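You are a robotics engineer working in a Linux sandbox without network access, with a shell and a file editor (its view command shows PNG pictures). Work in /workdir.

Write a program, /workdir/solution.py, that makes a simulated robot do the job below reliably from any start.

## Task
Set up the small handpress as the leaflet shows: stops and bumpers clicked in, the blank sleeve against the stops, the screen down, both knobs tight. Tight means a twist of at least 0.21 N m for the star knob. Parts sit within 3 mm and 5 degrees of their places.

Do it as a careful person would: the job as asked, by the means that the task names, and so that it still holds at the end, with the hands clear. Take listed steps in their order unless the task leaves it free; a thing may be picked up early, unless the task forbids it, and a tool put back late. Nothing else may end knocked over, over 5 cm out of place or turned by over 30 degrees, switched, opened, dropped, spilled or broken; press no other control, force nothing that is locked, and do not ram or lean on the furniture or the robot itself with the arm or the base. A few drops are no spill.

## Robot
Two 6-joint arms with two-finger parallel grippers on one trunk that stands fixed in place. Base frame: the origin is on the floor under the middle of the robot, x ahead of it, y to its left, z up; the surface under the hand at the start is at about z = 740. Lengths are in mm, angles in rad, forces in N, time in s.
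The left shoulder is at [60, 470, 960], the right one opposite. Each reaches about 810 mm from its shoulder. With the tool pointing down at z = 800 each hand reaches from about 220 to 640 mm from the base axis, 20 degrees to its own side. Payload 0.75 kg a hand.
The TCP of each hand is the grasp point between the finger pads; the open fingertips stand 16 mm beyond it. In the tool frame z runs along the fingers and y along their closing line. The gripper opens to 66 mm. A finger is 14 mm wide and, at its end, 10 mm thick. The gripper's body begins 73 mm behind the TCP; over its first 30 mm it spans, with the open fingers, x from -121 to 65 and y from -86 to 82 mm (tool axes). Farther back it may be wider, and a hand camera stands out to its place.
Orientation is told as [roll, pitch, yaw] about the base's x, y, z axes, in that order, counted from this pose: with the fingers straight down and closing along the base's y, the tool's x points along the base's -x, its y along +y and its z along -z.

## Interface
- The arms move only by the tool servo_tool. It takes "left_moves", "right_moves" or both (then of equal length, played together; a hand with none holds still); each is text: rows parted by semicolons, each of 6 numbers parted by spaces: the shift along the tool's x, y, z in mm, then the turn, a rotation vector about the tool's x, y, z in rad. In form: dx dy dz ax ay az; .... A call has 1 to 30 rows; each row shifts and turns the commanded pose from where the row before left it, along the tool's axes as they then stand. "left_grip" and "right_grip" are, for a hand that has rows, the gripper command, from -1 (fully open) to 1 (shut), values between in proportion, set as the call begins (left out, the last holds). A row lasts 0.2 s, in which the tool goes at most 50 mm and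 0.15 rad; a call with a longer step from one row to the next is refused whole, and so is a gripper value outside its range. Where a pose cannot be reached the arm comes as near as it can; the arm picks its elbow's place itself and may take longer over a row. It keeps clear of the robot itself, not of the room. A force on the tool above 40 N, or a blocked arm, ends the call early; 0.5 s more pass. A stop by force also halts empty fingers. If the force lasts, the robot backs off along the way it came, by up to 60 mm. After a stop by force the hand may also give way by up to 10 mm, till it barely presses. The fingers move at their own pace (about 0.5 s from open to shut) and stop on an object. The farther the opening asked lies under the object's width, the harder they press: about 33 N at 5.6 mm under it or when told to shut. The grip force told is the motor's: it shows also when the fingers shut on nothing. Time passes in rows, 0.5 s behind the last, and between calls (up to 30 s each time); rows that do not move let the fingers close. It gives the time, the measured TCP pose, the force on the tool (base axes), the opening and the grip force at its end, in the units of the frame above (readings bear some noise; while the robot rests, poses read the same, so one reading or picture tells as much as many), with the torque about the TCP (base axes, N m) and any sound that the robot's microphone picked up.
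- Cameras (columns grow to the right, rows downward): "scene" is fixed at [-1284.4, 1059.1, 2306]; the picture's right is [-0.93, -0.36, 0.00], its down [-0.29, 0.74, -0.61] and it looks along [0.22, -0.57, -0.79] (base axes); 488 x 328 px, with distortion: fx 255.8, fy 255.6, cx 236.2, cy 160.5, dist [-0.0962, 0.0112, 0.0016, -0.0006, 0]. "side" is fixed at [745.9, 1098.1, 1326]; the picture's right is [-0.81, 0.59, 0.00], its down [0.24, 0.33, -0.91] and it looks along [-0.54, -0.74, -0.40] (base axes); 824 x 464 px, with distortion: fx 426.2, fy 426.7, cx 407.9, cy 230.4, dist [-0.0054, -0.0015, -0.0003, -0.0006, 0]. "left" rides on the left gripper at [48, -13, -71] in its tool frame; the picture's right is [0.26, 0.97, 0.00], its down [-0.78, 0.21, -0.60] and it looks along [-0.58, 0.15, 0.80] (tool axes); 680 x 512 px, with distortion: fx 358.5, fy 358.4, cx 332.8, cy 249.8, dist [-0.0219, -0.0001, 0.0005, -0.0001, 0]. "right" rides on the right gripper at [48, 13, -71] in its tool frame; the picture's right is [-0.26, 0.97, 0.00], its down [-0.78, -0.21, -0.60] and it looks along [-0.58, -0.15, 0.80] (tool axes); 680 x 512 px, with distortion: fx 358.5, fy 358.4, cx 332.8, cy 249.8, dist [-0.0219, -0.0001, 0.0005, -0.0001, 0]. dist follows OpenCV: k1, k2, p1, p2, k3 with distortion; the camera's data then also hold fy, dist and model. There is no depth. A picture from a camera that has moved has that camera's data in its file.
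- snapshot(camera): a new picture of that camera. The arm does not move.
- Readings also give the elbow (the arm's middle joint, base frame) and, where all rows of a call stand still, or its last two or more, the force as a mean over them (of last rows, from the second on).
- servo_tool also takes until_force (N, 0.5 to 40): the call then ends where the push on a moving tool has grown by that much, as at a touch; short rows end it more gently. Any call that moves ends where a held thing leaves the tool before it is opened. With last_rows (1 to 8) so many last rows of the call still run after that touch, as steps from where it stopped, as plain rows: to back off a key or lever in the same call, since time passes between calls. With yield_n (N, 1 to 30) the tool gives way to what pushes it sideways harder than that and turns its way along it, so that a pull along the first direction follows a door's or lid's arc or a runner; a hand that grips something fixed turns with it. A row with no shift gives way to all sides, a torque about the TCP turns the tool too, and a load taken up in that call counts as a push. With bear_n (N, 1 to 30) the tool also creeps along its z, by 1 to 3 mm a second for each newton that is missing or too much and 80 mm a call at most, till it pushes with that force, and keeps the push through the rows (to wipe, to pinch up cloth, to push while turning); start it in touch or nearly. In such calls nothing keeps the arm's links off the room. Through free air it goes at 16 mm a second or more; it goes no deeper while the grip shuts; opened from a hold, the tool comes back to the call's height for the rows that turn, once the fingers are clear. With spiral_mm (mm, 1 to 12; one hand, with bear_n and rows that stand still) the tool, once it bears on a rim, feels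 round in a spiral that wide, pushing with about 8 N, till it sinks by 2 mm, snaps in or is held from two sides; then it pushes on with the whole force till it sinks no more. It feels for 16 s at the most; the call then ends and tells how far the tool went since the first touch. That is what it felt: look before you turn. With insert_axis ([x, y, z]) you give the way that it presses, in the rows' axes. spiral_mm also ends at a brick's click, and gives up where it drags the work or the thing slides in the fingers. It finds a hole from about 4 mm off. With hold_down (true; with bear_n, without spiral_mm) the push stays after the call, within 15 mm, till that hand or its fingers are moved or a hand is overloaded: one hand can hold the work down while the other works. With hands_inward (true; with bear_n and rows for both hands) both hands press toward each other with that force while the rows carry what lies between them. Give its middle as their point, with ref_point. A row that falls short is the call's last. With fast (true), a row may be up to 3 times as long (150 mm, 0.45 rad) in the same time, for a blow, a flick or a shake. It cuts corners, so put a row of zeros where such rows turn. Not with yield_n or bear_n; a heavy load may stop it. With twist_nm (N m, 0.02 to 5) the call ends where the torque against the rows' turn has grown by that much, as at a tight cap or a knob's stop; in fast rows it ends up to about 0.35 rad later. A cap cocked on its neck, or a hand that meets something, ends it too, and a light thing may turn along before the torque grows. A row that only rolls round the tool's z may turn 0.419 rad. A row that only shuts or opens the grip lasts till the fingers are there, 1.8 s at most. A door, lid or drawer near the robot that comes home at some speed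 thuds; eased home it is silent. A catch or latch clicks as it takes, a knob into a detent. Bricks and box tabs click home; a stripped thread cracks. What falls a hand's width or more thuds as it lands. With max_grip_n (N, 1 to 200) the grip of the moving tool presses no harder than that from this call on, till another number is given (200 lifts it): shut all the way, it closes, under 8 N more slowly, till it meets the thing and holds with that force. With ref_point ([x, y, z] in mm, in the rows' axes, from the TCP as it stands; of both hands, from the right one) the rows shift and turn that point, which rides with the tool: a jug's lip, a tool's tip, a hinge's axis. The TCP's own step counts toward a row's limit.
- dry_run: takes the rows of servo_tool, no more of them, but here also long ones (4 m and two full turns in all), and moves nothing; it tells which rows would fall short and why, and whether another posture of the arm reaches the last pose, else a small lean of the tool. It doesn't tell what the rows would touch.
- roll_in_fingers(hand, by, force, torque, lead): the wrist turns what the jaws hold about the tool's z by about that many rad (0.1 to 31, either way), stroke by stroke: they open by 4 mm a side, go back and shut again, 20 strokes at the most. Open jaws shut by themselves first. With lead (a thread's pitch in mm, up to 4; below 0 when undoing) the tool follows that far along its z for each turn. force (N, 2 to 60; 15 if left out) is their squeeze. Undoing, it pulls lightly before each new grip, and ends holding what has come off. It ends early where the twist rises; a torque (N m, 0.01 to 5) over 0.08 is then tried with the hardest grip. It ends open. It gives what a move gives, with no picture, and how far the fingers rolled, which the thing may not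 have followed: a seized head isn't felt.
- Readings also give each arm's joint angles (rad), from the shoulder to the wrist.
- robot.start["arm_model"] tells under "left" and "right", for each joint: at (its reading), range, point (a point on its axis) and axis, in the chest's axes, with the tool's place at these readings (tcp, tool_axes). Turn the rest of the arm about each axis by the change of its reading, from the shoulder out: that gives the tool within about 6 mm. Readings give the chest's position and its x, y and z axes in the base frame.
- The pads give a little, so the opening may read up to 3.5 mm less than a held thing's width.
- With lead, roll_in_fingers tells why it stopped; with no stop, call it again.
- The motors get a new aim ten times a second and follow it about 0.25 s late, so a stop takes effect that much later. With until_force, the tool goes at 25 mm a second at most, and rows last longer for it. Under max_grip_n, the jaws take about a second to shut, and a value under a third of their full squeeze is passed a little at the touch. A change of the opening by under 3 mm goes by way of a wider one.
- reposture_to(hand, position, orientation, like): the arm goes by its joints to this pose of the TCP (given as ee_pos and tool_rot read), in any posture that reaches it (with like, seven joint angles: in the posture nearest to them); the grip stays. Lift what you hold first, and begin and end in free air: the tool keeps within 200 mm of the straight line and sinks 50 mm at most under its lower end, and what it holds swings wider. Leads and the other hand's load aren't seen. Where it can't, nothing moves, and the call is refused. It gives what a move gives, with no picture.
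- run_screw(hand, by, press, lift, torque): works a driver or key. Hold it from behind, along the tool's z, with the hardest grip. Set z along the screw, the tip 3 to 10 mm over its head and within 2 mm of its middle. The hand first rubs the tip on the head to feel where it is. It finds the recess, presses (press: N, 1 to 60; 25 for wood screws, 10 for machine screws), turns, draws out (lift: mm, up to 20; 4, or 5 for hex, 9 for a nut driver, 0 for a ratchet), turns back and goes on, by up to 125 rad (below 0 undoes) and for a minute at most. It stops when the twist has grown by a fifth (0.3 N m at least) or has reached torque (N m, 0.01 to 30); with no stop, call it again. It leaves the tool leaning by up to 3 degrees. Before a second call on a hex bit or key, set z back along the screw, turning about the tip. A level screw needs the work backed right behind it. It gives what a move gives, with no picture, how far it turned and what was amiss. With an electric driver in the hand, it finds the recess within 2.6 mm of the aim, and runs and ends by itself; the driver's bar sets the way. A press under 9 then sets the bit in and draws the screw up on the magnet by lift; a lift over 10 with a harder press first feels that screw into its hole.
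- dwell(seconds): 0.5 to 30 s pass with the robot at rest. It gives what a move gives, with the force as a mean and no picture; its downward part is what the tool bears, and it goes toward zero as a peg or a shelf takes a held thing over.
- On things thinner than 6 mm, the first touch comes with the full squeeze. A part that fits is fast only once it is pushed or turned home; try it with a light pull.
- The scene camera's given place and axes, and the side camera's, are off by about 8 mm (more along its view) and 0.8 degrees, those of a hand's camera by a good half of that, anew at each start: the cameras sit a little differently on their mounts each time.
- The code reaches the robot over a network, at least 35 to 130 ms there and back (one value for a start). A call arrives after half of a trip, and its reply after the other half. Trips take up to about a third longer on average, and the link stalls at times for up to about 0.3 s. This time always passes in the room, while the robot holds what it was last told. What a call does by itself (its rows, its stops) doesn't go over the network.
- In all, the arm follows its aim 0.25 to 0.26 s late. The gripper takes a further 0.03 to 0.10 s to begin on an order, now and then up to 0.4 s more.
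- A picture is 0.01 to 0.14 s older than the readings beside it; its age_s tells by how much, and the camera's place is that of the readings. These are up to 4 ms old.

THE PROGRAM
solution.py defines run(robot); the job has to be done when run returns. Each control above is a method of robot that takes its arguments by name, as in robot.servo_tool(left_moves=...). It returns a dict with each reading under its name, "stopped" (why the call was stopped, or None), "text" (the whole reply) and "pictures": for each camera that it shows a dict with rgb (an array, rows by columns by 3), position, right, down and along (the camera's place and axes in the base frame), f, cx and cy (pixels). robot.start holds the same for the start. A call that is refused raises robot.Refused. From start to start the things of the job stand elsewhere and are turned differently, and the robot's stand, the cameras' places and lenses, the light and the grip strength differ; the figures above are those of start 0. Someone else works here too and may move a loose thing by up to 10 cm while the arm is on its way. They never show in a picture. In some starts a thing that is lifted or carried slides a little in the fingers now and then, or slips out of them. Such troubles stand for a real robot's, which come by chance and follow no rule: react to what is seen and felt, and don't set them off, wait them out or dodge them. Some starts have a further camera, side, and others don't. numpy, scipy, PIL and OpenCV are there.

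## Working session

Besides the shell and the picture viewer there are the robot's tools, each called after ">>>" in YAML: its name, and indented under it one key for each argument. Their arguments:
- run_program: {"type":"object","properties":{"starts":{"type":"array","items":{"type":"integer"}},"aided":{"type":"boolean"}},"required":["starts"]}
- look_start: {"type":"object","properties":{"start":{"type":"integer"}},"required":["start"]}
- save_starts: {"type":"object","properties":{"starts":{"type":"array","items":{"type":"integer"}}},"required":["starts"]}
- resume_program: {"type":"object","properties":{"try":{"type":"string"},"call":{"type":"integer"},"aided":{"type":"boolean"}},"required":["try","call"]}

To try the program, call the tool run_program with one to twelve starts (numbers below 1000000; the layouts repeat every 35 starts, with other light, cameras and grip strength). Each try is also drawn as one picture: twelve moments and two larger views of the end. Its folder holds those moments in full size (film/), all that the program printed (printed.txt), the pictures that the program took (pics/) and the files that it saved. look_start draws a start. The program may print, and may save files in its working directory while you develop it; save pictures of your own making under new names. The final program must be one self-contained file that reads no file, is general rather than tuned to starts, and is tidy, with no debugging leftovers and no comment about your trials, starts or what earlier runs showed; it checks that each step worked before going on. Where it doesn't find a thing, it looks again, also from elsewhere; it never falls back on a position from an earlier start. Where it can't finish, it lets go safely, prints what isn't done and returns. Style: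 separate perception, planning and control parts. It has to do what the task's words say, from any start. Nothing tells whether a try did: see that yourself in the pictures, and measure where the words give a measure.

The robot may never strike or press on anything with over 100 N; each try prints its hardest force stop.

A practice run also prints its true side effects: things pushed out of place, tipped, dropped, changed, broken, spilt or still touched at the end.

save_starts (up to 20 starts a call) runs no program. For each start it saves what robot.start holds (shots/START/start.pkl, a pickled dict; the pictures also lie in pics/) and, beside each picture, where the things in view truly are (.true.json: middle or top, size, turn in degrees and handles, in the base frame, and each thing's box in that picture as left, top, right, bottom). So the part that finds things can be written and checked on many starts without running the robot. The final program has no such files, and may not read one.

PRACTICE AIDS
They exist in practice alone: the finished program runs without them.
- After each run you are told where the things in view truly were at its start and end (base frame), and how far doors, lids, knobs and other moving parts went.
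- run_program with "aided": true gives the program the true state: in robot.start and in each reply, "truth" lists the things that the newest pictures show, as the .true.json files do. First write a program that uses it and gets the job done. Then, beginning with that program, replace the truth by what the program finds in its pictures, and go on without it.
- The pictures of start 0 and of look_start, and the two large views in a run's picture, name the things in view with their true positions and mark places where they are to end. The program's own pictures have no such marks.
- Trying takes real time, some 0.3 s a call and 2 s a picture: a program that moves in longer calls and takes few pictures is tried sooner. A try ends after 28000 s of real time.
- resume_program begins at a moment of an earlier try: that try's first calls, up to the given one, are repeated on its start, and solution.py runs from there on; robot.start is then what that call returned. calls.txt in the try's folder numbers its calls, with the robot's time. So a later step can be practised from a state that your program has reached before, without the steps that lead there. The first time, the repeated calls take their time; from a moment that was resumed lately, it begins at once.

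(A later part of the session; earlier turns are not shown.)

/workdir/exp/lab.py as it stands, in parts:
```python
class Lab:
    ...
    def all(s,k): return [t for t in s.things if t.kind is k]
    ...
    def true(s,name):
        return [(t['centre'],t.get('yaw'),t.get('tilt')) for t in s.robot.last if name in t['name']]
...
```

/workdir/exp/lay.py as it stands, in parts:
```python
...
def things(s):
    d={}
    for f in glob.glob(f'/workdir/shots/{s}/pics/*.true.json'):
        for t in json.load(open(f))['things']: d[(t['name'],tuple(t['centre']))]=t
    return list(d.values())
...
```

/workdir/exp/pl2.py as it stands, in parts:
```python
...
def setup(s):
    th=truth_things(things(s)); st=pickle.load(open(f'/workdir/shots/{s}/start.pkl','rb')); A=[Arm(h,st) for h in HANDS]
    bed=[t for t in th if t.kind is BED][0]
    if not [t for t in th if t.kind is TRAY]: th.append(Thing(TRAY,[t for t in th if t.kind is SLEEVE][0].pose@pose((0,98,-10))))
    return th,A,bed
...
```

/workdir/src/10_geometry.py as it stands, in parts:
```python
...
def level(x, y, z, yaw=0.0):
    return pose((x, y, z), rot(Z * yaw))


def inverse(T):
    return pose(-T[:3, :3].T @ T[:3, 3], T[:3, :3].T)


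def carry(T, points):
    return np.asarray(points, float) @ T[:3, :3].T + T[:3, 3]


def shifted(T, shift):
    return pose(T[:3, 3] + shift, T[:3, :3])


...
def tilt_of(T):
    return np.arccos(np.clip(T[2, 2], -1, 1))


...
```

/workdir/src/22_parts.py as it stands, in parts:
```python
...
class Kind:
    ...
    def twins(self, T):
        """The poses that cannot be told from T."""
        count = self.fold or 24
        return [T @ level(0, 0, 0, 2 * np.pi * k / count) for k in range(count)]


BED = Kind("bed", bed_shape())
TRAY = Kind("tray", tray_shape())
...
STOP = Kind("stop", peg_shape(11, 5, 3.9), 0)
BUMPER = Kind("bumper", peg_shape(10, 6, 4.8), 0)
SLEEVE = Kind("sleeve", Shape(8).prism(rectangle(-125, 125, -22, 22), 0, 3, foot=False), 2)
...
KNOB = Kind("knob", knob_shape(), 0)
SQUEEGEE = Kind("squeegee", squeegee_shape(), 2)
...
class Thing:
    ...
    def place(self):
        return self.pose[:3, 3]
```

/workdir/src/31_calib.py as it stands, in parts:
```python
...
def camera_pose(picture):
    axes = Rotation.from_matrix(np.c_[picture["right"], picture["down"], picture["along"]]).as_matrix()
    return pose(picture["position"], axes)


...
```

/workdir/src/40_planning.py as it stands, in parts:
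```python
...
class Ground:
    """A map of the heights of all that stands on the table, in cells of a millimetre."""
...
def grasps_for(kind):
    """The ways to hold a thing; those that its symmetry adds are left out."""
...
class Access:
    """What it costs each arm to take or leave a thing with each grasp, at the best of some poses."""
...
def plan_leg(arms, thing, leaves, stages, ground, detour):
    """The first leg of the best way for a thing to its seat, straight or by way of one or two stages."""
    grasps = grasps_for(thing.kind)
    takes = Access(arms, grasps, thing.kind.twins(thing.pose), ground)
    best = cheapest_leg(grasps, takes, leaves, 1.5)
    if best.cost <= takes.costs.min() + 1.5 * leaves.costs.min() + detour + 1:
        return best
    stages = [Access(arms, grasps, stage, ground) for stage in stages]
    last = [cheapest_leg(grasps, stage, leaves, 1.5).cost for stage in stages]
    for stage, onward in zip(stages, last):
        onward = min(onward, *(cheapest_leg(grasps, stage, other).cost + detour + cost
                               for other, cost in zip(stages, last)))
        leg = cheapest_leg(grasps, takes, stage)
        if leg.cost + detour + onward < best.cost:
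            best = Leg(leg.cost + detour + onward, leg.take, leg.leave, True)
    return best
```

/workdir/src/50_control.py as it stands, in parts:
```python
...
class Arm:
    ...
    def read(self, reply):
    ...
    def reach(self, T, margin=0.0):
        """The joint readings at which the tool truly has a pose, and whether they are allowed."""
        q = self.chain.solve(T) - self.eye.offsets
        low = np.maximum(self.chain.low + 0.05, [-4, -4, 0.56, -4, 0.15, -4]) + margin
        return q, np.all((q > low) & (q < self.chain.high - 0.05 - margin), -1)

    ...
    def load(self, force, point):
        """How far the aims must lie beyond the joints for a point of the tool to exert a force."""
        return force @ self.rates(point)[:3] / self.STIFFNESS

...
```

```bash
cd /workdir; cat exp/harness.py exp/lab.py exp/dev.py exp/lay.py exp/pl2.py exp/pl3.py build.sh pall.sh tr.sh
```

```text
import pickle, sys, types, time, traceback
np.set_printoptions(precision=2,suppress=True,linewidth=200)
class _P(pickle.Pickler):
    def persistent_id(s,o):
        if isinstance(o,_Proxy): return 'robot'
        if isinstance(o,type) and globals().get(o.__name__) is o and o.__module__==Failure.__module__: return 'g:'+o.__name__
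        if isinstance(o,Kind): return 'g:'+[k for k,v in globals().items() if v is o and k.isupper()][0]
    def reducer_override(s,o):
        if type(o).__module__==Failure.__module__ and not isinstance(o,(type,types.FunctionType,BaseException,tuple)):
            return (object.__new__,(type(o),),o.__dict__)
        return NotImplemented
class _U(pickle.Unpickler):
    robot=None
    def persistent_load(s,k): return s.robot if k=='robot' else globals()[k[2:]]
def dump(o,f):
    with open(f,'wb') as h: _P(h).dump(o)
def undump(f,robot=None):
    with open(f,'rb') as h: u=_U(h); u.robot=robot; return u.load()
class _Proxy:
    def __init__(s,robot): s._r=robot; s.n=0; s.start=robot.start; s.Refused=robot.Refused; s.truth={}; s.t=0; s.note(robot.start)
    def note(s,r):
        s.t=r.get('t',s.t)
        if r.get('truth'):
            s.last=r['truth']
            for t in r['truth']: s.truth[(t['name'],tuple(t['centre']))]=t
    def __getattr__(s,k):
        def f(**a):
            s.n+=1; r=getattr(s._r,k)(**a); s.note(r); return r
        return f
_LOG=[None]
def log(*a):
    if _LOG[0] is None: _LOG[0]=open('log.txt','w')
    print(*a,file=_LOG[0],flush=True)
SURVEY = [(0.68, 0.3, 1.39, 0.41, 1.45, 0.61), (0.68, 0.35, 1.57, 0.39, 0.89, 1.43),
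          (-0.05, 0.51, 1.22, 0.62, 1.43, 1.24), (-0.33, 0.66, 0.98, 0.58, 1.94, 0.81),
          (0.14, 0.52, 1.08, 0.33, 1.93, 0.36), (-0.38, 0.34, 1.42, 0.09, 1.87, -0.72),
          (0.22, 0.11, 1.76, -0.51, 1.48, -1.45), (0.8, 0.25, 1.65, -0.63, 0.85, -1.57),
          (0.68, 0.6, 0.99, -0.58, 1.71, -0.51), (0.35, -0.1, 1.95, -0.3, 1.35, 0.2)]
def survey(rig):
    views=[]
    for q in np.array(SURVEY):
        rig.follow({arm: rig.sweep(arm, q) for arm in rig.arms}, rest=2)
        views += [rig.look(arm) for arm in rig.arms]
    return views
def truth_pose(t):
    c=np.array(t['centre']); R=rot(Z*t.get('yaw',0)*DEG); n=t['name']
    if n=='press bed': return BED,level(c[0],c[1],770,(t['yaw']+90)*DEG)
    if n=='glass platen': return PLATEN,level(c[0],c[1],c[2]-4.2,(t['yaw']+90)*DEG)
    if n=='sleeve screen': return SCREEN,level(c[0],c[1],c[2]-10,(t['yaw']+90)*DEG)
    if n=='screen board': return BOARD,level(c[0],c[1],748,(t['yaw']+90)*DEG)
    if n=='blank sleeve': return SLEEVE,level(c[0],c[1],c[2]-1.2,t['yaw']*DEG)
    if n=='small squeegee': return SQUEEGEE,level(c[0],c[1],c[2]-36.3,t['yaw']*DEG)
    if n=='star knob': return KNOB,level(c[0],c[1],c[2]-11.2,t['yaw']*DEG)
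    if n=='clamp jaw': return JAW,pose(c,R@rot(Z*90*DEG)@rot(-Y*t['tilt']*DEG))@pose((-3.2,0,0))
    if n in('register stop','screen bumper'): return (STOP if n[0]=='r' else BUMPER),pose(c,R@rot(X*t['tilt']*DEG))@pose((0,0,1.9 if n[0]=='r' else 1))
    return None,None

def truth_things(truth):
    out=[]
    for t in truth:
        k,T=truth_pose(t)
        if t['name']=='fittings board': k,T=TRAY,level(*t['centre'][:2],748,(t['yaw']+90)*DEG)
        if k is not None and not any(o.kind is k and gap(o.pose,T)<10 for o in out): out.append(Thing(k,T))
    return out
def seats(kind):
    if kind is PLATEN: return [level(*RECESS,-9)]
    if kind is STOP: return [level(*h,0) for h in STOP_HOLES]
    if kind is BUMPER: return [level(*h,0) for h in BUMPER_HOLES]
    if kind is SLEEVE: return [level(-10.5,25.5,0)]
    if kind is SCREEN: return [level(-5,25,6)]
    if kind is JAW: return [level(*h,26) for h in STUDS]
    if kind is KNOB: return [level(*h,39) for h in STUDS]
    return [level(*SLOT,0)]
_TR=[None]
def _traced(send):
    def f(rig,aims,*a,**k):
        q0={arm:arm.q for arm in aims}; r=send(rig,aims,*a,**k)
        if _TR[0] is None: _TR[0]=open('trace.txt','w')
        for arm in aims:
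            g=lambda v:' '.join('%6.1f'%x for x in v*1e3)
            print(getattr(rig.robot,'n',0),arm.name[0],'%2d'%len(aims[arm]),'q',' '.join('%5.2f'%x for x in arm.q),'| dq',g(arm.q-q0[arm]),'| lag',g(np.array(aims[arm][-1])-arm.q),'| sag',g(arm.sag),'| play',g(arm.play),'|',[l for l in rig.reply['text'].split('\n') if not l.startswith(('right_','chest','left_','t:','left joints','right joints'))],file=_TR[0],flush=True)
        return r
    return f
Rig.send=_traced(Rig.send)
class Lab:
    def __init__(s,robot):
        s.robot=robot; rig=s.rig=Rig(robot); views=survey(rig); dump((views,list(robot.truth.values())),'survey.pkl')
        for arm in rig.arms: arm.eye.seat([v for v in views if v.eye is arm.eye])
        B=Bundle(views,755); B.adjust([20,12,8,5,3,2,1,.7,.5,.5]); log('cal',len(B.spots),B.error)
        s.things=truth_things(robot.truth.values()); s.m=Mover(rig,s.things); s.bed=s.one(BED); T0=s.bed.pose
        s.bed.pose=fit_shape(BED.shape,T0,views,[6,6,6,.02,.02,.03],reaches=(12,8,6,4,2,2)); s.W=s.bed.pose@inverse(T0)
        if not s.all(TRAY): s.things.append(Thing(TRAY,s.one(SLEEVE).pose@pose((0,98,-10))))
        for t in s.things:
            if t is not s.bed: t.pose=s.W@t.pose
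        for t in s.things:
            if t is not s.bed: s.refit(t,views,[2,2,1,.01,.01,.02],(5,3,2))
        s.n=0
    def all(s,k): return [t for t in s.things if t.kind is k]
    def one(s,k): return s.all(k)[0]
    def others(s,t): return [(o.shape,o.pose) for o in s.things if o is not t and o.kind not in(TRAY,BOARD) and gap(o.pose,t.pose)<300 or o.kind is TRAY and o is not t and gap(o.pose,t.pose)<250]
    def refit(s,t,views,slack,reaches=(10,6,4,2,2),tag=''):
        T=fit_shape(t.shape,t.pose,views,slack,s.others(t),reaches); log(' fit',tag,t.kind.name,twist_between(t.pose,T)*[1,1,1,57,57,57],'%.2f %d'%agreement(t.shape,T,views,s.others(t))); t.pose=T
    def ck(s,name): dump(s,name+'.pkl'); log('CHECKPOINT',name,s.robot.n,s.robot.t); s.calls=s.robot.n
    def look(s,arm,name=None):
        v=s.rig.look(arm)
        if name:
            im=cv2.resize(v.rgb[:,:,::-1],None,fx=1.5,fy=1.5,interpolation=cv2.INTER_CUBIC)
            for t in s.things:
                if np.linalg.norm(t.place-v.origin)<450:
                    e=Edges(v,t.shape,t.pose,s.others(t))
                    if len(e.index):
                        for p,w in zip(e.pixels*1.5+.25,e.support()): cv2.circle(im,(int(round(p[0]*16)),int(round(p[1]*16))),14,(0,255,0) if w>.4 else (255,0,255),-1,cv2.LINE_AA,4)
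            s.n+=1; cv2.imwrite('o%02d_%s.png'%(s.n,name),im[::-1,::-1])
        return v
    def true(s,name):
        return [(t['centre'],t.get('yaw'),t.get('tilt')) for t in s.robot.last if name in t['name']]
    def rel(s,T): T=inverse(s.bed.pose)@T; return np.r_[T[:3,3],rotvec(T)/DEG]
    def view_pose(s,arm,p,dist,elev,az=0):
        hd=np.arctan2(*(p-arm.chain.shoulder)[1::-1])+az*DEG
        for d in range(dist,600,15):
            T=pose(p,tool_axes(hd,(54-elev)*DEG)); T=shifted(T,-(T@arm.eye.mount)[:3,2]*(d-87))
            o=s.rig.other(arm).tool
            if arm.solve(T) is not None and min(hand_gap(T,o),hand_gap(T,shifted(o,-40*Z)))>25: log('  view dist',d); return T
    def observe(s,arm,p,dist=260,elev=40,az=0): s.m.travel(arm,s.view_pose(arm,p,dist,elev,az),66,rest=1)
    def pull(s,dist=45):
        bed,m=s.bed,s.m; sg=np.sign(bed.pose[0,0]); start=bed.pose; p=carry(bed.pose,[-10-14*sg,-9,-5])
        arm=min(s.rig.arms,key=lambda a:np.linalg.norm(a.chain.shoulder-p)); m.park(s.rig.other(arm)); hd=np.arctan2(*(p-arm.chain.shoulder)[1::-1])
        T=min((pose(p,tool_axes(hd,t*DEG))@pose(-FINGERTIP) for t in range(0,45,5)),key=lambda T:strain(arm,T)+tilt_of(T@pose(R=DOWN))**2)
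        m.travel(arm,shifted(T,20*Z),0); s.rig.settle(arm,shifted(T,20*Z),tolerance=2); m.line(arm,T); off=np.zeros(3)
        for k in range(14):
            d=carry(arm.tool,FINGERTIP)-p; log(' pull',d,off,arm.force)
            if -d[0]>dist-1: break
            off+=np.array([-min(12,dist+d[0]+2),-1.3*d[1],-.5*d[2]]); m.push(arm,[shifted(T,off)]*2)
        d=carry(arm.tool,FINGERTIP)-p; bed.pose=shifted(start,[d[0]+3,0,0]); m.push(arm,[shifted(arm.tool,[4,0,0])]*2); m.line(arm,shifted(arm.tool,30*Z))
        V=[]
        for q,az in (([-60,0,0],-20),([60,25,0],15)):
            s.observe(arm,carry(bed.pose,q),230,60,az); V.append(s.look(arm))
        s.refit(bed,V,[8,8,.5,.002,.002,.08],(24,16,10,6,4,2,2)); log(s.true('bed'))
    def pick(s,t,hold,force=200,name=None):
        arm,m=hold.arm,s.m; m.park(s.rig.other(arm)); V=[]; t.pose=hold.pose; S=hold.grasp.tool
        m.travel(arm,arm.eye.tool(m.above(arm,hold.tool,75)),66,rest=1); V.append(s.look(arm))
        m.line(arm,arm.eye.tool(m.above(arm,hold.tool,25)),20,rest=1); V.append(s.look(arm))
        s.refit(t,V,[3,3,1.5,.02,.02,.03 if t.kind.fold else .001]); T=t.pose@S
        m.line(arm,shifted(T,10*Z),opening=hold.opening); e1=s.rig.settle(arm,shifted(T,10*Z),tolerance=1.5,tries=2)
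        m.line(arm,T,6); e=s.rig.settle(arm,T,tolerance=1.0,tries=3); m.grip(arm,0,force)
        arm.held,arm.grasp=t,inverse(arm.tool)@t.pose; G=arm.grasp.copy(); G[1,3]=inverse(S)[1,3]; G=turned(G,np.cross(G[:3,:3]@S[:3,1],Y),FINGERTIP); arm.grasp=G
        log('picked',t.kind.name,arm.name,'tilt',hold.grasp.tilt/DEG,'err %.1f %.1f'%(e1,e),'open',arm.opening,arm.squeeze,twist_between(arm.tool,T)[:3])
        m.line(arm,arm.eye.tool(m.above(arm,arm.tool,30)),8,rest=1); s.inhand(arm,name)
    def inhand(s,arm,name=None,slack=(2,.3,2,.03,.05,.02)):
        t=arm.held; v=s.rig.look(arm); v.pose=arm.eye.mount
        G=fit_shape(t.shape,arm.grasp,[v],slack,reaches=(10,6,4,2,2)); log(' inhand',twist_between(arm.grasp,G)*[1,1,1,57,57,57],'%.2f %d'%agreement(t.shape,G,[v]),'open',arm.opening); arm.grasp=G; t.pose=arm.tool@G
        if name: s.look(arm,name)
    def release(s,arm,opening,rise=35):
        s.m.grip(arm,opening); arm.held=None; s.m.line(arm,arm.eye.tool(s.m.above(arm,arm.tool,rise)),10)
def resume(robot):
    robot=_Proxy(robot); L=undump(CK[0],robot); robot.n=int(CK[1]); return L
def press(L,arm,poses,**o):
    return L.rig.send({arm: arm.aims([L.m.joints(arm,T) for T in poses])},**o)
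def rep(L,arm,tag):
    log(tag,L.rel(arm.held.pose if arm.held else arm.tool@pose(FINGERTIP)),'F',arm.force,'open',arm.opening,'t %.0f'%L.robot.t,L.rig.reply['stopped'] or '',L.rig.reply.get('sounds') or L.rig.reply.get('sound') or '')
def resync(L,arm):
    q=arm.q+arm.sag; T=arm.chain.forward(q)
    L.rig.take_in(L.robot.reposture_to(hand=arm.name,position=T[:3,3].tolist(),orientation=Rotation.from_matrix(T[:3,:3]@DOWN).as_euler('xyz').tolist(),like=np.insert(arm.q,2,0).tolist())); arm.aim=q
def extra(L): return [l for l in L.rig.reply['text'].split('\n') if not l.startswith(('right_','chest','left_','t:','left joints','right joints'))]
def spiral(L,arm,n,mm,axis=-Z):
    L.rig.take_in(L.robot.servo_tool(**{arm.name+'_moves':'0 0 0 0 0 0;0 0 0 0 0 0'},bear_n=n,spiral_mm=mm,insert_axis=(axis@arm.tool[:3,:3]).tolist())); rep(L,arm,'spiral'); log(extra(L))
KP=np.array([100,350,350,25,60,20.])*1000
def bear(L,arm,poses,force,point,**o):
    path=[L.m.joints(arm,T) for T in poses]
    load=arm.chain.jacobian(path[-1]+arm.eye.offsets,carry(poses[-1],point))[:3].T@force/KP
    return L.rig.send({arm:[a+load for a in arm.aims(path)]},**o)
def swirl(T,radii,per=10,phase=0):
    return [shifted(T,r*np.array([np.cos(a),np.sin(a),0])) for r,a in zip(radii,phase+np.arange(len(radii))*2*np.pi/per)]
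def rub(L,arm,poses,force,drag,point,**o):
    path=[L.m.joints(arm,T) for T in poses]; J=arm.chain.jacobian(path[-1]+arm.eye.offsets,carry(poses[-1],point))[:3]
    P=np.array([carry(T,point) for T in poses]); way=unit(np.gradient(P,axis=0)); way[-2:]=0
    return L.rig.send({arm:[a+J.T@(force+drag*w)/KP for a,w in zip(arm.aims(path),way)]},**o)
def seek(L,arm,T,pt,depth,force=3,rounds=6,rng=np.random.default_rng(1)):
    """T: pose of the held thing at first touch; pt: point in its frame"""
    tip=carry(arm.grasp,pt); T0=T@inverse(arm.grasp); where=lambda: (carry(arm.tool,tip)-carry(T0,tip))@L.bed.pose[:3,:3]
    L.m.line(arm,shifted(T0,6*Z)); e=L.rig.settle(arm,shifted(T0,4*Z),tip,tolerance=.8,lever=40,tries=4); log('  hover',where(),'%.1f'%e)
    bear(L,arm,[shifted(T0,z*Z) for z in (2,0,-2)],-.6*force*Z,tip); log('  down',where(),arm.force)
    for n in range(rounds):
        z=where()[2]
        if z<-depth: return True
        c=np.zeros(3) if n<2 else 2*np.array([np.cos(n*2.1),np.sin(n*2.1),0])
        bear(L,arm,swirl(shifted(T0,c+(z-1)*Z),np.r_[np.linspace(.5,3,26),1.5,1,.5,0],phase=rng.uniform(0,7)),-force*Z,tip); s='  swirl %s %s'%(where(),arm.force)
        bear(L,arm,[shifted(arm.tool,-d*Z) for d in (1.5,3)],-.5*force*Z,tip); log(s,'push',where(),arm.force,extra(L))
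    return where()[2]<-depth
def both(L,arm,name,slack=(2,2,2,.03,.03,.02)):
    t=arm.held; V=[L.look(arm),L.look(L.rig.other(arm))]
    L.refit(t,V,slack,(6,4,2,2),name); arm.grasp=inverse(arm.tool)@t.pose; L.look(arm,name); L.look(L.rig.other(arm),name); return V
def stage_poses(kind):
    q=np.pi/2
    if kind in (PLATEN,SLEEVE): return [level(-60,-90,12)]
    if kind in (STOP,BUMPER): return [level(x,y,STEM) for x,y in ((-100,-35),(-55,-35),(40,-40),(-150,-80),(-120,95),(60,-90))]
    scr=seats(SCREEN)[0]
    if kind is KNOB: return [scr@level(x,y,20,a) for x,y in ((-149,0),(-149,-60),(-149,60),(144,0)) for a in (0,q/3)]+[level(x,-88,0,a) for x in (-150,50) for a in (0,q/3)]
    if kind is JAW: return [scr@level(x,y,20,a)@pose((-14,0,0)) for x,y,a in ((-138,0,0),(-160,0,2*q),(-100,58,-q),(-100,80,q),(-100,-58,q),(-100,-80,-q),(60,58,-q),(60,-58,q))]
    return []
DROP={'stop':4,'bumper':4,'jaw':2,'knob':0,'platen':0,'sleeve':0,'screen':0,'squeegee':0}
def route(arms,bed,t,goals,ground,detour=2.0):
    ch=list(itertools.product(arms,grasps_for(t.kind)))
    return plan_route(holds_at(ch,t.kind.twins(t.pose),ground),holds_at(ch,goals,ground,DROP[t.kind.name]),[t.kind.twins(bed@S) for S in stage_poses(t.kind)],ground,detour)
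def set_down(L,hold):
    arm=hold.arm; t=arm.held; G=lambda z: shifted(hold.pose,z*Z)@inverse(arm.grasp); tip=arm.grasp[:3,3]
    L.m.travel(arm,G(14)); e=L.rig.settle(arm,G(6),tip,tolerance=1,tries=3); bear(L,arm,[G(3),G(0),G(-2)],-1.5*Z,tip); log('  set',twist_between(hold.pose,t.pose)*[1,1,1,57,57,57],arm.force)
    L.release(arm,hold.opening); t.pose=level(*t.place[:2],hold.pose[2,3],yaw_of(t.pose))
def fetch(L,t,goals):
    for n in range(3):
        c,take,leave,staged=route(L.rig.arms,L.bed.pose,t,goals,L.m.ground(t),2+4*n); log('route',t.kind.name,'%.1f'%c,take.arm.name,staged,'tilt',take.grasp.tilt/DEG,take.grasp.width,L.rel(leave.pose))
        L.pick(t,take,name='held')
        if not staged: return leave
        set_down(L,leave)
def fresh(L):
    for a in L.rig.arms: a.sag=Arm.SAG.copy(); a.play=np.array([1.2,13,5,2,3,2])*1e-3; L.rig.sync(a)
import sys,pickle,glob
import numpy as np
for _f in sorted(glob.glob('/workdir/src/*.py'))+['/workdir/exp/harness.py','/workdir/exp/lab.py']: exec(compile(open(_f).read(),_f,'exec'))
exec(open('/workdir/exp/dev.py').read())
import json
def things(s):
    d={}
    for f in glob.glob(f'/workdir/shots/{s}/pics/*.true.json'):
        for t in json.load(open(f))['things']: d[(t['name'],tuple(t['centre']))]=t
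    return list(d.values())
if __name__=='__main__':
  for s in range(35):
    th=things(s); g=lambda n:[t for t in th if t['name']==n]
    b=g('press bed')[0]; T=level(*b['centre'][:2],770,(b['yaw']+90)*DEG)
    r=lambda p:'%d/%d'%tuple(np.hypot(*(carry(T,p)[:2]-[60,k*470])) for k in (1,-1))
    sc=g('sleeve screen')[0]; bo=g('screen board')
    print(s,b['centre'][:2],int(b['yaw']+90),'studs',r([139,73,0]),r([139,-23,0]),'far',r([75,58,0]),'mid',r([-10,25,0]),'slot',r([-60,-90,0]),'scr',[int(x) for x in sc['centre'][:2]],int(sc['yaw']),'pl',[[int(x) for x in t['centre'][:2]] for t in g('glass platen')],'sl',[[int(x) for x in t['centre'][:2]]+[int(t['yaw'])] for t in g('blank sleeve')],'sq',[[int(x) for x in t['centre'][:2]]+[int(t['yaw'])] for t in g('small squeegee')])
__name__='x'
exec(open('/workdir/exp/lay.py').read())
DROP={'stop':4,'bumper':4,'jaw':2,'knob':0,'platen':0,'sleeve':5,'screen':0,'squeegee':0}
def setup(s):
    th=truth_things(things(s)); st=pickle.load(open(f'/workdir/shots/{s}/start.pkl','rb')); A=[Arm(h,st) for h in HANDS]
    bed=[t for t in th if t.kind is BED][0]
    if not [t for t in th if t.kind is TRAY]: th.append(Thing(TRAY,[t for t in th if t.kind is SLEEVE][0].pose@pose((0,98,-10))))
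    return th,A,bed
for s in map(int,sys.argv[1:]):
    th,A,bed=setup(s); t0=time.time(); out='%d:'%s; pull=[-46 if bed.place[0]>450 else 0,0,0]
    if s!=21: bed.pose=shifted(bed.pose,pull)
    for kind,S in LEAFLET:
        if s==21 and kind is SLEEVE:
            for t in th:
                if t is bed or t.seat is not None: t.pose=shifted(t.pose,pull)
        C=[t for t in th if t.kind is kind and t.seat is None]; best=None
        if not C: out+=' ?'; continue
        for t in C:
            g=Ground([o for o in th if o is not t]); lv=Access(A,grasps_for(kind),kind.twins(bed.pose@S),g,DROP[kind.name]); lv.costs[:,[x.rough for x in grasps_for(kind)]]=np.inf
            leg=plan_leg(A,t,lv,stages_for(kind,bed.pose,g),g,2)
            if best is None or leg.cost<best[0].cost: best=leg,t,lv,g
        leg,t,lv,g=best
        if np.isfinite(leg.cost): out+=' %s%.0f%s%s'%(kind.name[:2],leg.cost,'s'*leg.staged,'h'*(leg.take.arm is not leg.leave.arm))
        else: out+=' %s!(%s t%.0f y%.0f %.1f %.1f)'%(kind.name,t.place.round(),tilt_of(t.pose)/DEG,yaw_of(t.pose)/DEG,Access(A,grasps_for(kind),kind.twins(t.pose),g).costs.min(),lv.costs.min())
        t.pose=bed.pose@S; t.seat=S
    print(out,'%.0fs'%(time.time()-t0),flush=True)
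import sys; a=sys.argv[1:]; sys.argv=sys.argv[:1]
exec(open('/workdir/exp/pl2.py').read())
def why(s,xy,goal=None):
    th,A,bed=setup(s); bed.pose=shifted(bed.pose,[-46 if bed.place[0]>450 else 0,0,0])
    t=min(th,key=lambda t:np.hypot(*(t.place[:2]-xy))+99*(t.kind in(TRAY,BED)))
    if goal is not None:
        [o for o in th if o.kind is SCREEN][0].pose=bed.pose@SCREEN_SEAT; t.pose=bed.pose@goal
    g=Ground([o for o in th if o is not t]); R=[]
    print(s,t.kind.name,t.place,'low',g.headroom(carry(t.pose,t.shape.corners())),'axis',t.pose[:3,2])
    for gr in grasps_for(t.kind):
        for P in t.kind.twins(t.pose):
            T=P@gr.tool
            if abs(T[2,1])>.36 or T[2,2]>-.3 or (gr.rough and goal is not None): continue
            for arm in A:
                q=arm.chain.solve(T); w=np.linalg.norm(T[:3,3]-199.7*T[:3,2]-arm.chain.shoulder)
                if w>630: continue
                f=g.headroom(carry(T,finger_points(gr.width+5))); f0=g.headroom(carry(T,finger_points(gr.width,TIP_SKIN))); b=g.headroom(carry(T,body_points(arm)),4)
                R.append((min(f,f0,b/2,(596-w)/3),arm.name,'tilt %.0f'%(gr.tilt/DEG),'w%.0f'%gr.width,'fing %.1f %.1f body %.0f wrist %.0f strain %.1f'%(f,f0,b,w,strain(arm,T[None])[0]),T[:3,2],q))
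    for r in sorted(R,key=lambda r:-r[0])[:3]: print('   ',*r[1:])
why(33,(552,-217)); why(0,(390,-233)); why(26,(520,-255)); why(22,(566,-285))
why(8,(333,-402),level(139,73,26)); why(9,(637,-189),level(139,-23,26))
for s,p in ((1,(540,-372)),(2,(699,-183)),(3,(653,-381)),(7,(673,-344)),(15,(702,-390)),(16,(666,-313)),(23,(682,-205)),(31,(657,-268))): why(s,p)
#!/bin/bash
cd /workdir
if [ -z "$1" ]; then cat src/*.py > solution.py; else cat src/*.py exp/harness.py exp/lab.py > solution.py; echo "CK=$(python3 -c "import sys;print(repr(sys.argv[1:]))" "${@:2}")" >> solution.py; cat $1 >> solution.py; fi
python3 -m py_compile solution.py && rm -rf __pycache__
export OMP_NUM_THREADS=1 OPENBLAS_NUM_THREADS=1; (python3 $1 $(seq 0 2 34) > v/p0.txt 2>&1 & python3 $1 $(seq 1 2 34) > v/p1.txt 2>&1; wait); sort -n v/p0.txt v/p1.txt
cut -d'|' -f1-6 $1/trace.txt | awk '{printf "%s %s %2d q2 %s |",$1,$2,$3,$7; for(i=13;i<=18;i++) printf " %4.0f",$i; printf " | lag"; for(i=21;i<=26;i++) printf " %3.0f",$i; printf " | sag"; for(i=29;i<=34;i++) printf " %3.0f",$i; printf " | play"; for(i=37;i<=42;i++) printf " %2.0f",$i; for(i=44;i<=NF && i<56;i++) if($i!="[]") printf " %s",$i; print ""}'
```

View /workdir/start0/pics/000_side.png

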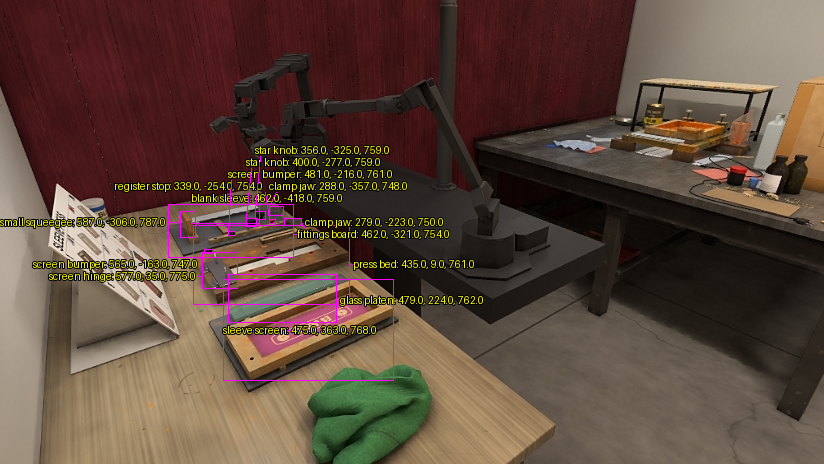

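```bash
cd /workdir; ls runs | tail -50 | tr '\n' ' '; ls shots/0 shots/0/pics; python3 -c "
import json
d=json.load(open('shots/0/pics/000_scene.true.json'))
for t in d['things']: print(t)
" | cut -c1-260; cat exp/t19.py | head -60
```

```text
003_start12 004_start0 005_start1 006_start1 006_start12 006_start21 006_start5 007_start1 008_start17 008_start4 008_start8 009_start4 010_start8 011_start1 011_start15 012_start1 013_start1 014_start1 015_start1 016_start1 017_start1 018_start1 019_start1 020_start1 021_start1 022_start1 023_start1 024_start1 025_start1 026_start1 027_start1 028_start1 029_start1 030_start1 030_start12 030_start4 030_start8 031_start1 032_start1 033_start1 034_start1 035_start1 036_start1 037_start1 038_start1 shots/0:
pics
start.pkl

shots/0/pics:
000_left.json
000_left.png
000_left.true.json
000_right.json
000_right.png
000_right.true.json
000_scene.json
000_scene.png
000_scene.true.json
000_side.json
000_side.png
000_side.true.json
{'name': 'press bed', 'centre': [435.0, 9.0, 761.0], 'size': [240.0, 360.0, 42.0], 'yaw': -90.0, 'tilt': 0, 'foot_top_z': [740.0, 782.0], 'box': [78, 107, 124, 136]}
{'name': 'glass platen', 'centre': [479.0, 224.0, 762.0], 'size': [50.0, 252.0, 9.0], 'yaw': -88.0, 'tilt': 0, 'foot_top_z': [758.0, 767.0], 'box': [66, 130, 92, 142]}
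{'name': 'blank sleeve', 'centre': [462.0, -418.0, 759.0], 'size': [250.0, 44.0, 3.0], 'yaw': 0.0, 'tilt': 0, 'foot_top_z': [758.0, 761.0], 'box': [114, 88, 137, 97]}
{'name': 'sleeve screen', 'centre': [475.0, 363.0, 768.0], 'size': [160.0, 320.0, 20.0], 'yaw': -88.0, 'tilt': 0, 'foot_top_z': [758.0, 778.0], 'box': [47, 135, 90, 161]}
{'name': 'clamp jaw', 'centre': [288.0, -357.0, 748.0], 'size': [42.0, 36.0, 16.0], 'yaw': 58.0, 'tilt': 0, 'foot_top_z': [740.0, 756.0]}
{'name': 'clamp jaw', 'centre': [279.0, -223.0, 750.0], 'size': [42.0, 36.0, 16.0], 'yaw': 21.0, 'tilt': 15, 'foot_top_z': [735.0, 765.0]}
{'name': 'small squeegee', 'centre': [587.0, -306.0, 787.0], 'size': [94.0, 18.0, 73.0], 'yaw': -90.0, 'tilt': 0, 'foot_top_z': [751.0, 824.0], 'box': [103, 88, 112, 98]}
{'name': 'register stop', 'centre': [339.0, -254.0, 754.0], 'size': [22.0, 22.0, 13.0], 'yaw': -103.0, 'tilt': 0, 'foot_top_z': [748.0, 761.0]}
{'name': 'register stop', 'centre': [389.0, -233.0, 754.0], 'size': [22.0, 22.0, 13.0], 'yaw': 74.0, 'tilt': 48, 'foot_top_z': [741.0, 768.0]}
{'name': 'register stop', 'centre': [332.0, -151.0, 746.0], 'size': [22.0, 22.0, 13.0], 'yaw': 35.0, 'tilt': 0, 'foot_top_z': [740.0, 753.0]}
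{'name': 'screen bumper', 'centre': [481.0, -216.0, 761.0], 'size': [20.0, 20.0, 14.0], 'yaw': -90.0, 'tilt': 0, 'foot_top_z': [753.0, 768.0]}
{'name': 'screen bumper', 'centre': [565.0, -163.0, 747.0], 'size': [20.0, 20.0, 14.0], 'yaw': -65.0, 'tilt': 0, 'foot_top_z': [740.0, 754.0]}
{'name': 'star knob', 'centre': [400.0, -277.0, 759.0], 'size': [32.0, 32.0, 23.0], 'yaw': -94.0, 'tilt': 0, 'foot_top_z': [748.0, 771.0]}
{'name': 'star knob', 'centre': [356.0, -325.0, 759.0], 'size': [32.0, 32.0, 23.0], 'yaw': 7.0, 'tilt': 0, 'foot_top_z': [748.0, 771.0]}
{'name': 'fittings board', 'centre': [462.0, -321.0, 754.0], 'size': [260.0, 340.0, 29.0], 'yaw': -90.0, 'tilt': 0, 'foot_top_z': [740.0, 769.0], 'box': [98, 87, 142, 113]}
{'name': 'screen hinge', 'centre': [577.0, 35.0, 775.0], 'moves': 'turns', 'axis': [-0.01, 1.0, 0.0], 'pivot': [602.0, 10.0, 777.0], 'now': -0.0, 'shut_open': [0.0, 65.0], 'box': [78, 112, 91, 124]}
def kn(L): return [x for x in L.true('knob') if x[0][2]>790]
def run(robot):
    L=resume(robot); rig=L.rig; m=L.m; arm=L.arm; c=L.c; g=L.g.tool; z=L.z
    at=lambda a: level(c[0],c[1],z,a)@g
    def arc(a,b,step): return [m.joints(arm,at(x)) for x in np.linspace(a,b,int(abs(a-b)/step)+2)[1:]]
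    yaw=lambda: yaw_of(arm.tool@inverse(g))
    def stroke(grip,a,b,step,fast=False,**o):
        m.grip(arm,44); rig.follow({arm:arc(yaw(),L.hd+a*DEG,.135)},rest=1); e0=twist_between(at(L.hd+a*DEG),arm.tool)
        rig.send({arm:[arm.aim]},{arm:grip}); w=arm.opening,arm.squeeze; tq=arm.torque[2]; t=L.robot.t
        st=rig.send({arm:arm.aims(arc(L.hd+a*DEG,L.hd+b*DEG,step))},**o); ex=extra(L)
        L.look(arm); log(grip,o,'t %.1f'%(L.robot.t-t),'to %.1f'%((yaw()-L.hd)/DEG),e0[:3],w,arm.opening,'tq',tq,arm.torque[2],kn(L),ex); return st
    stroke(0,60,-60,.135,twist_nm=.15)
    stroke(28,60,-60,.135,twist_nm=.1)
    stroke(28,60,-60,.135,twist_nm=.15)
    stroke(28,40,-40,.135,twist_nm=.15)
    stroke(0,20,-20,.02,twist_nm=.35)
    stroke(0,20,-20,.02,twist_nm=.35)
    stroke(0,20,-20,.02,twist_nm=.6)
    stroke(0,30,-30,.05)
    stroke(0,30,-30,.05)
    m.grip(arm,50); m.line(arm,shifted(arm.tool,30*Z))
```

```bash
cd /workdir; python3 - <<'E'
import re
p='src/50_control.py'; s=open(p).read()
s=s.replace("return q, np.all((q > low) & (q < self.chain.high - 0.05 - margin), -1)","return q, np.all((q > low) & (q < self.chain.high - [0.05, 0, 0.05, 0.05, 0.05, 0.05] - margin), -1)")
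open(p,'w').write(s)
p='src/22_parts.py'; s=open(p).read()
s=s.replace('''        count = self.fold or 24
        return''','''        count = self.fold or 24
        if not self.fold and tilt_of(T) % np.pi > 0.2:
            T = T @ level(0, 0, 0, np.arctan2(T[2, 1], T[2, 0]))
        return''')
open(p,'w').write(s)
p='src/40_planning.py'; s=open(p).read()
s=s.replace("takes = Access(arms, grasps, thing.kind.twins(thing.pose), ground)","takes = Access(arms, grasps, thing.kind.twins(thing.pose), ground, 1.0)")
open(p,'w').write(s)
E
bash pall.sh exp/pl2.py | cut -c1-250
```

```text
0: pl1 st2 st1 stop!([ 390. -233.  755.] t48 y74 inf 0.2) bu1 bu1 sl2 sc0 ja3s ja6s kn3s kn2 sq0 5s
1: pl1 st1 st4h st4h bu1 bu1 sl1 sc1 ja4s ja4 kn2 kn1 sq0 7s
2: pl0 st1 st2 st2 bu2 bu3 sl4s sc0 ja5s jaw!([ 699. -183.  746.] t28 y133 inf 0.5) kn2 kn3 sq1 4s
3: pl1 st2 st4h ? bu1 bu1 sl1 sc1 ja5s jaw!([ 653. -381.  748.] t0 y-47 inf 0.3) kn2 kn1 sq0 4s
4: pl3 st1 st1 ? bu1 bu1 sl1 sc1 ja2 ja6s kn1 kn1 sq0 3s
5: pl1 st2 st1 st1 bu1 bu1 sl2 sc0 ja3s ja4s kn3 kn1 sq0 5s
6: pl1 st2 st1 ? bu1 bu1 sl2 sc0 ja3s ja4 kn3 kn1 sq0 3s
7: pl1 st2 st2 ? bu1 bu1 sl1 sc1 ja4s jaw!([ 673. -344.  743.] t14 y111 inf 0.3) kn2 kn1 sq0 3s
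8: pl1 st2 st1 ? bu2 bu3 sl1 sc1 ja6s ja4s kn3 kn2 sq1 4s
9: pl1 st3 st1 st1 bu1 bu1 sl2 sc1 ja4s ja13s kn3s kn2 sq1 5s
10: pl0 st2 st2 st4h bu1 bu1 sl3s sc1 ja3s ja5s kn3s kn2 sq1 6s
11: pl1 st2 st1 st1 bu1 ? sl2 sc0 ja4s ja7s kn3 kn1 sq0 4s
12: pl10s st1 st1 st3 bu2 bu6s sl1 sc1 ja2 ja7 kn0 kn0 sq4 4s
13: pl1 st2 st1 st4h bu1 bu1 sl2 sc0 ja3s ja6s kn3 kn2 sq0 5s
14: pl1 st2 st1 st1 bu1 bu1 sl2 sc0 ja3s ja4s kn3 kn1 sq0 4s
15: pl1 st2 st1 st1 bu4 bumper!([ 568. -274.  756.] t56 y-156 inf 0.2) sl1 sc1 ja8s jaw!([ 702. -390.  748.] t0 y22 inf 0.4) kn3 kn1 sq1 3s
16: pl1 st2 st1 st3 bu1 bu1 sl2 sc1 ja4s jaw!([ 666. -313.  743.] t14 y22 inf 0.5) kn3 kn1 sq0 4s
17: pl3 st1 st1 st1 bu1 bu1 sl1 sc1 ja4 ja4s kn1 kn1 sq0 4s
18: pl2 st1 st2 st9sh bu2 bu7s sl2 sc2 ja1 ja1 kn0 kn1 squeegee!([ 687. -295.  751.] t0 y-90 inf 0.2) 3s
19: pl0 st1 st1 ? bu1 bu1 sl3s sc0 ja4s ja6s kn2 kn2 sq1 4s
20: pl1 st2 st1 st1 bu1 bu2 sl2 sc1 ja3s ja9s kn3 kn2 sq0 4s
21: pl1 st2 st1 st4h bu1 bu1 sl2 sc1 ja4s ja8s kn3s kn2 sq1 6s
22: pl1 st1 st1 st1 bu1 bumper!([ 566. -285.  758.] t90 y-152 inf 0.2) sl1 sc1 ja4s ja8s kn2 kn1 sq0 4s
23: pl0 st1 stop!([ 320. -111.  755.] t48 y-170 inf 0.2) stop!([ 442. -123.  755.] t48 y-139 inf 0.2) bu2 bu1 sl3s sc0 ja3s jaw!([ 682. -205.  743.] t14 y-146 inf 0.3) kn2 kn3 sq1 4s
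24: pl1 st2 st1 ? bu2 ? sl1 sc1 ja6s ja3 kn3 kn1 sq1 3s
25: pl1 st2 st1 st1 bu1 bu4h sl2 sc0 ja3s jaw!([ 664. -305.  743.] t14 y-16 inf 0.5) kn3 kn1 sq0 4s
26: pl1 st2 st1 st1 bu1 bumper!([ 520. -255.  756.] t56 y-80 inf 0.2) sl2 sc0 ja3s ja6s kn3 kn1 sq0 5s
27: pl1 st2 st4h ? bu1 ? sl2 sc0 ja4s ja9s kn3 kn2 sq0 4s
28: pl1 st2 st1 st3 bu1 bu4h sl2 sc0 ja3s ja3 kn3 kn2 sq0 4s
29: pl0 st1 st1 st1 bu1 bu1 sl3s sc0 ja4s ja5s kn3s kn2 sq1 5s
30: pl0 st1 st2 st4h bu1 bu1 sl3s sc0 ja3s ja4s kn3s kn2 sq1 6s
31: pl0 st2 st1 st4h bu2 ? sl3s sc0 ja4s jaw!([ 657. -268.  748.] t0 y-44 inf 0.5) kn3s kn2 sq1 5s
32: pl3 st1 st2 st2 bu1 bu1 sl1 sc1 ja4s ja12s kn1 kn1 sq0 4s
33: pl1 st1 st1 st1 bu3 bu6 sl1 sc1 ja4s ja5s kn2 kn1 sq0 4s
34: pl1 st2 st1 ? bu1 bu1 sl2 sc0 ja5s ja13s kn3 kn2 sq0 4s
```

```bash
cd /workdir; cat > exp/lay2.py <<'E'
__name__='x'
exec(open('/workdir/exp/lay.py').read())
known=('press bed','glass platen','sleeve screen','screen board','blank sleeve','small squeegee','star knob','clamp jaw','register stop','screen bumper','screen hinge')
for s in range(35):
    th=things(s)
    print(s,'bed',[int(x) for x in [t for t in th if t['name']=='press bed'][0]['centre'][:2]],' '.join('%s%s%s y%d;'%(t['name'][:7],[int(x) for x in t['centre']],[int(x) for x in t.get('size',[])] if s<2 else '',t.get('yaw',0)) for t in th if t['name'] not in known))
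E
python3 exp/lay2.py
```

```text
0 bed [435, 9] fitting[462, -321, 754][260, 340, 29] y-90;
1 bed [472, -50] 
2 bed [522, 100] fitting[506, -221, 754] y-92;
3 bed [472, -50] fitting[474, -390, 754] y-90;
4 bed [472, -100] fitting[462, -410, 754] y-90;
5 bed [472, 0] fitting[462, -310, 754] y-90;
6 bed [472, 0] fitting[462, -310, 754] y-90;
7 bed [472, -50] fitting[475, -368, 754] y-88;
8 bed [522, -50] fitting[512, -366, 754] y-89;
9 bed [522, 0] fitting[500, -315, 754] y-90;
10 bed [472, 50] fitting[462, -260, 754] y-90;
11 bed [472, 0] fitting[462, -338, 754] y-97;
12 bed [520, -28] fitting[532, -381, 754] y-94;
13 bed [472, 0] fitting[444, -317, 754] y-90;
14 bed [472, 0] fitting[462, -310, 754] y-90;
15 bed [522, -50] fitting[512, -360, 754] y-90;
16 bed [472, 0] fitting[462, -310, 754] y-90;
17 bed [472, -100] fitting[462, -410, 754] y-90;
18 bed [545, 3] fitting[562, -310, 754] y-90;
19 bed [472, 50] fitting[462, -260, 754] y-90;
20 bed [472, 0] fitting[462, -310, 754] y-90;
21 bed [522, 0] fitting[512, -310, 754] y-90;
22 bed [472, -50] 
23 bed [472, 100] 
24 bed [522, -50] fitting[515, -363, 754] y-89;
25 bed [472, 0] fitting[462, -310, 754] y-90;
26 bed [472, 0] fitting[448, -334, 754] y-94;
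27 bed [472, 0] fitting[450, -320, 754] y-88;
28 bed [472, 0] fitting[462, -310, 754] y-90;
29 bed [472, 50] fitting[465, -295, 754] y-88;
30 bed [472, 50] fitting[482, -259, 754] y-90;
31 bed [472, 50] fitting[474, -277, 754] y-93;
32 bed [472, -100] fitting[462, -410, 754] y-90;
33 bed [472, -50] fitting[466, -364, 754] y-89;
34 bed [472, 0] fitting[462, -310, 754] y-90;
```

```bash
cd /workdir; cat mont.py | head -20; ls shots/2/pics shots/15/pics shots/18/pics shots/23/pics shots/3/pics| grep png | tr '\n' ' '; python3 - <<'E'
import cv2,numpy as np,json,pickle
exec(open('/workdir/exp/dev.py').read())
out=[]
for s in (2,15,18,23,3,31):
    st=pickle.load(open(f'/workdir/shots/{s}/start.pkl','rb')); p=st['pictures']['scene']
    P=camera_pose(p); K=np.array([[p['f'],0,p['cx']],[0,p['fy'],p['cy']],[0,0,1]])
    g=np.indices((170,400)).transpose(1,2,0).astype(float); W=np.dstack([900-4*g[...,0],800-4*g[...,1],745+0*g[...,0]])
    L=carry(inverse(P),W.reshape(-1,3)); uv=cv2.projectPoints(L,np.zeros(3),np.zeros(3),K,np.array(p['dist']))[0].reshape(170,400,2).astype(np.float32)
    out.append(cv2.resize(cv2.remap(p['rgb'][:,:,2::-1],uv,None,cv2.INTER_CUBIC),None,fx=1.6,fy=1.6,interpolation=cv2.INTER_CUBIC))
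cv2.imwrite('v/a.png',np.vstack([np.hstack(out[i:i+2]) for i in (0,2,4)]))
E
```

```text
import sys
from PIL import Image, ImageDraw
def mont(files,out,cols=2,scale=1.0,rot=True):
    ims=[]
    for f in files:
        im=Image.open(f).convert('RGB')
        if rot and ('_left' in f or '_right' in f): im=im.rotate(180)
        im=im.resize((int(im.width*scale),int(im.height*scale)),Image.LANCZOS)
        ImageDraw.Draw(im).text((3,3),f.split('/')[-1],fill=(255,255,0))
        ims.append(im)
    w=max(i.width for i in ims);h=max(i.height for i in ims)
    rows=(len(ims)+cols-1)//cols
    W=Image.new('RGB',(w*cols,h*rows))
    for k,im in enumerate(ims): W.paste(im,((k%cols)*w,(k//cols)*h))
    W.save(out)
if __name__=='__main__':
    mont(sys.argv[4:],sys.argv[1],int(sys.argv[2]),float(sys.argv[3]))
000_left.png 000_right.png 000_scene.png 000_side.png 000_left.png 000_right.png 000_scene.png 000_side.png 000_left.png 000_right.png 000_scene.png 000_side.png 000_left.png 000_right.png 000_scene.png 000_side.png 000_left.png 000_right.png 000_scene.png 000_side.png 
```

View /workdir/v/a.png

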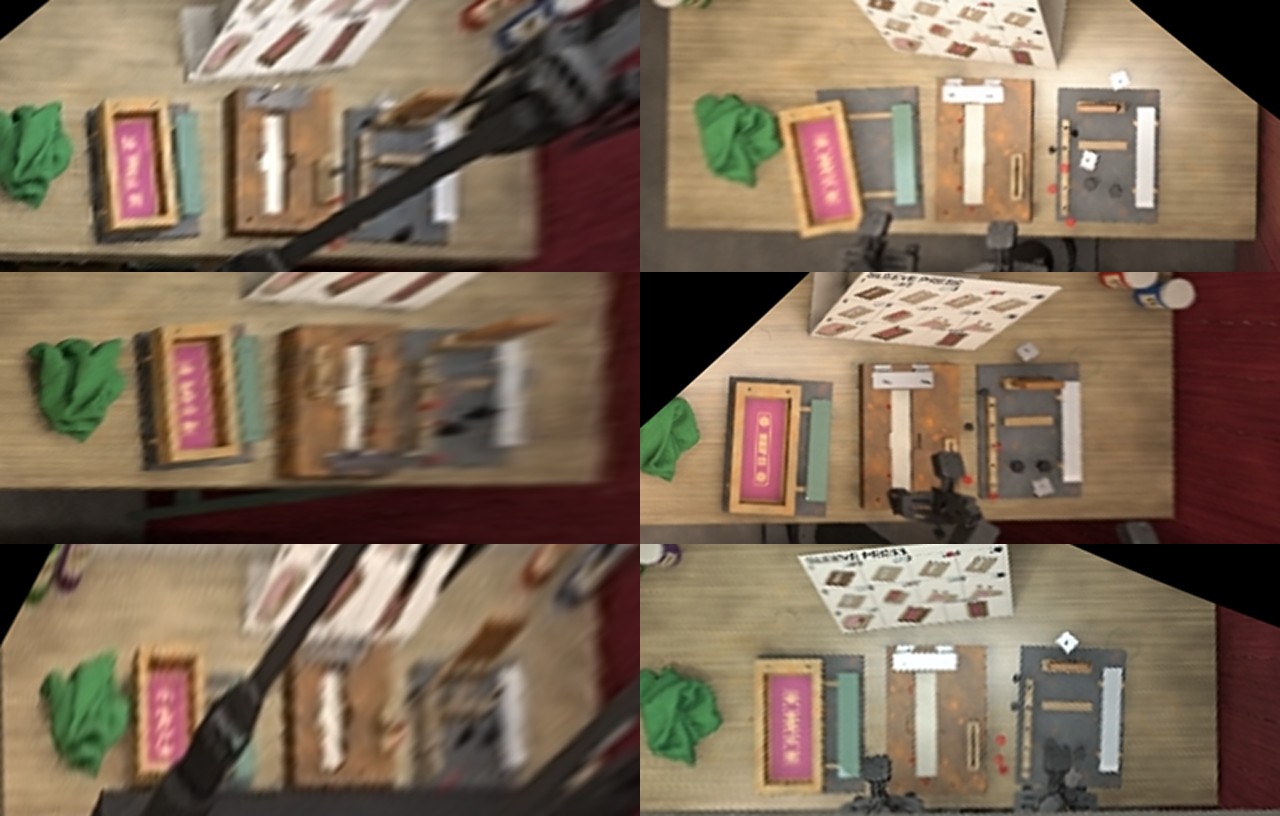

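```bash
cd /workdir; cat > exp/pl4.py <<'E'
import sys; a=sys.argv[1:]; sys.argv=sys.argv[:1]
exec(open('/workdir/exp/pl2.py').read())
for s,xy in ((2,(699,-183)),(3,(653,-381)),(7,(673,-344)),(15,(702,-390)),(16,(666,-313)),(23,(682,-205)),(25,(664,-305)),(31,(657,-268)),(18,(687,-295))):
    out=''
    for sh in (None,(-25,0),(-45,0),(-70,0),(-100,0),(0,-45),(-30,-30),(0,-90),(0,-130)):
        th,A,bed=setup(s); bed.pose=shifted(bed.pose,[-46,0,0]); t=min(th,key=lambda t:np.hypot(*(t.place[:2]-xy))+99*(t.kind in(TRAY,BED)))
        th=[o for o in th if o.kind not in(STOP,BUMPER,SLEEVE)]
        if sh is None: th=[o for o in th if o.kind is not SQUEEGEE]
        else:
            for o in th:
                if o.kind in(TRAY,SQUEEGEE,KNOB): o.pose=shifted(o.pose,[*sh,0])
        g=Ground([o for o in th if o is not t]); G=grasps_for(t.kind); ac=Access(A,G,t.kind.twins(t.pose),g,1); c=ac.costs+[x.cost for x in G]
        out+='  %s %.1f'%(sh,c.min())
    print(s,out)
E
python3 exp/pl4.py
```

```text
2   None inf  (-25, 0) inf  (-45, 0) inf  (-70, 0) inf  (-100, 0) inf  (0, -45) inf  (-30, -30) inf  (0, -90) inf  (0, -130) inf
3   None 0.6  (-25, 0) 2.0  (-45, 0) 1.3  (-70, 0) 0.4  (-100, 0) 0.4  (0, -45) 3.3  (-30, -30) 1.3  (0, -90) 0.8  (0, -130) 0.4
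7   None 7.5  (-25, 0) inf  (-45, 0) 8.5  (-70, 0) 5.5  (-100, 0) 5.5  (0, -45) inf  (-30, -30) inf  (0, -90) 6.8  (0, -130) 6.2
15   None 0.5  (-25, 0) 4.5  (-45, 0) 0.6  (-70, 0) 0.5  (-100, 0) 0.5  (0, -45) inf  (-30, -30) 1.9  (0, -90) inf  (0, -130) 0.6
16   None 0.3  (-25, 0) 0.5  (-45, 0) 0.3  (-70, 0) 0.3  (-100, 0) 0.3  (0, -45) inf  (-30, -30) 0.5  (0, -90) 1.4  (0, -130) 0.3
23   None 0.9  (-25, 0) inf  (-45, 0) 1.4  (-70, 0) 0.8  (-100, 0) 0.8  (0, -45) inf  (-30, -30) inf  (0, -90) inf  (0, -130) 0.8
25   None 0.4  (-25, 0) 0.5  (-45, 0) 0.3  (-70, 0) 0.3  (-100, 0) 0.3  (0, -45) 3.5  (-30, -30) 0.4  (0, -90) 3.5  (0, -130) 0.6
31   None 0.9  (-25, 0) inf  (-45, 0) 3.6  (-70, 0) 0.7  (-100, 0) 0.7  (0, -45) inf  (-30, -30) 3.9  (0, -90) 1.0  (0, -130) 0.7
18   None inf  (-25, 0) inf  (-45, 0) 1.0  (-70, 0) 0.4  (-100, 0) 0.2  (0, -45) inf  (-30, -30) inf  (0, -90) inf  (0, -130) inf
```

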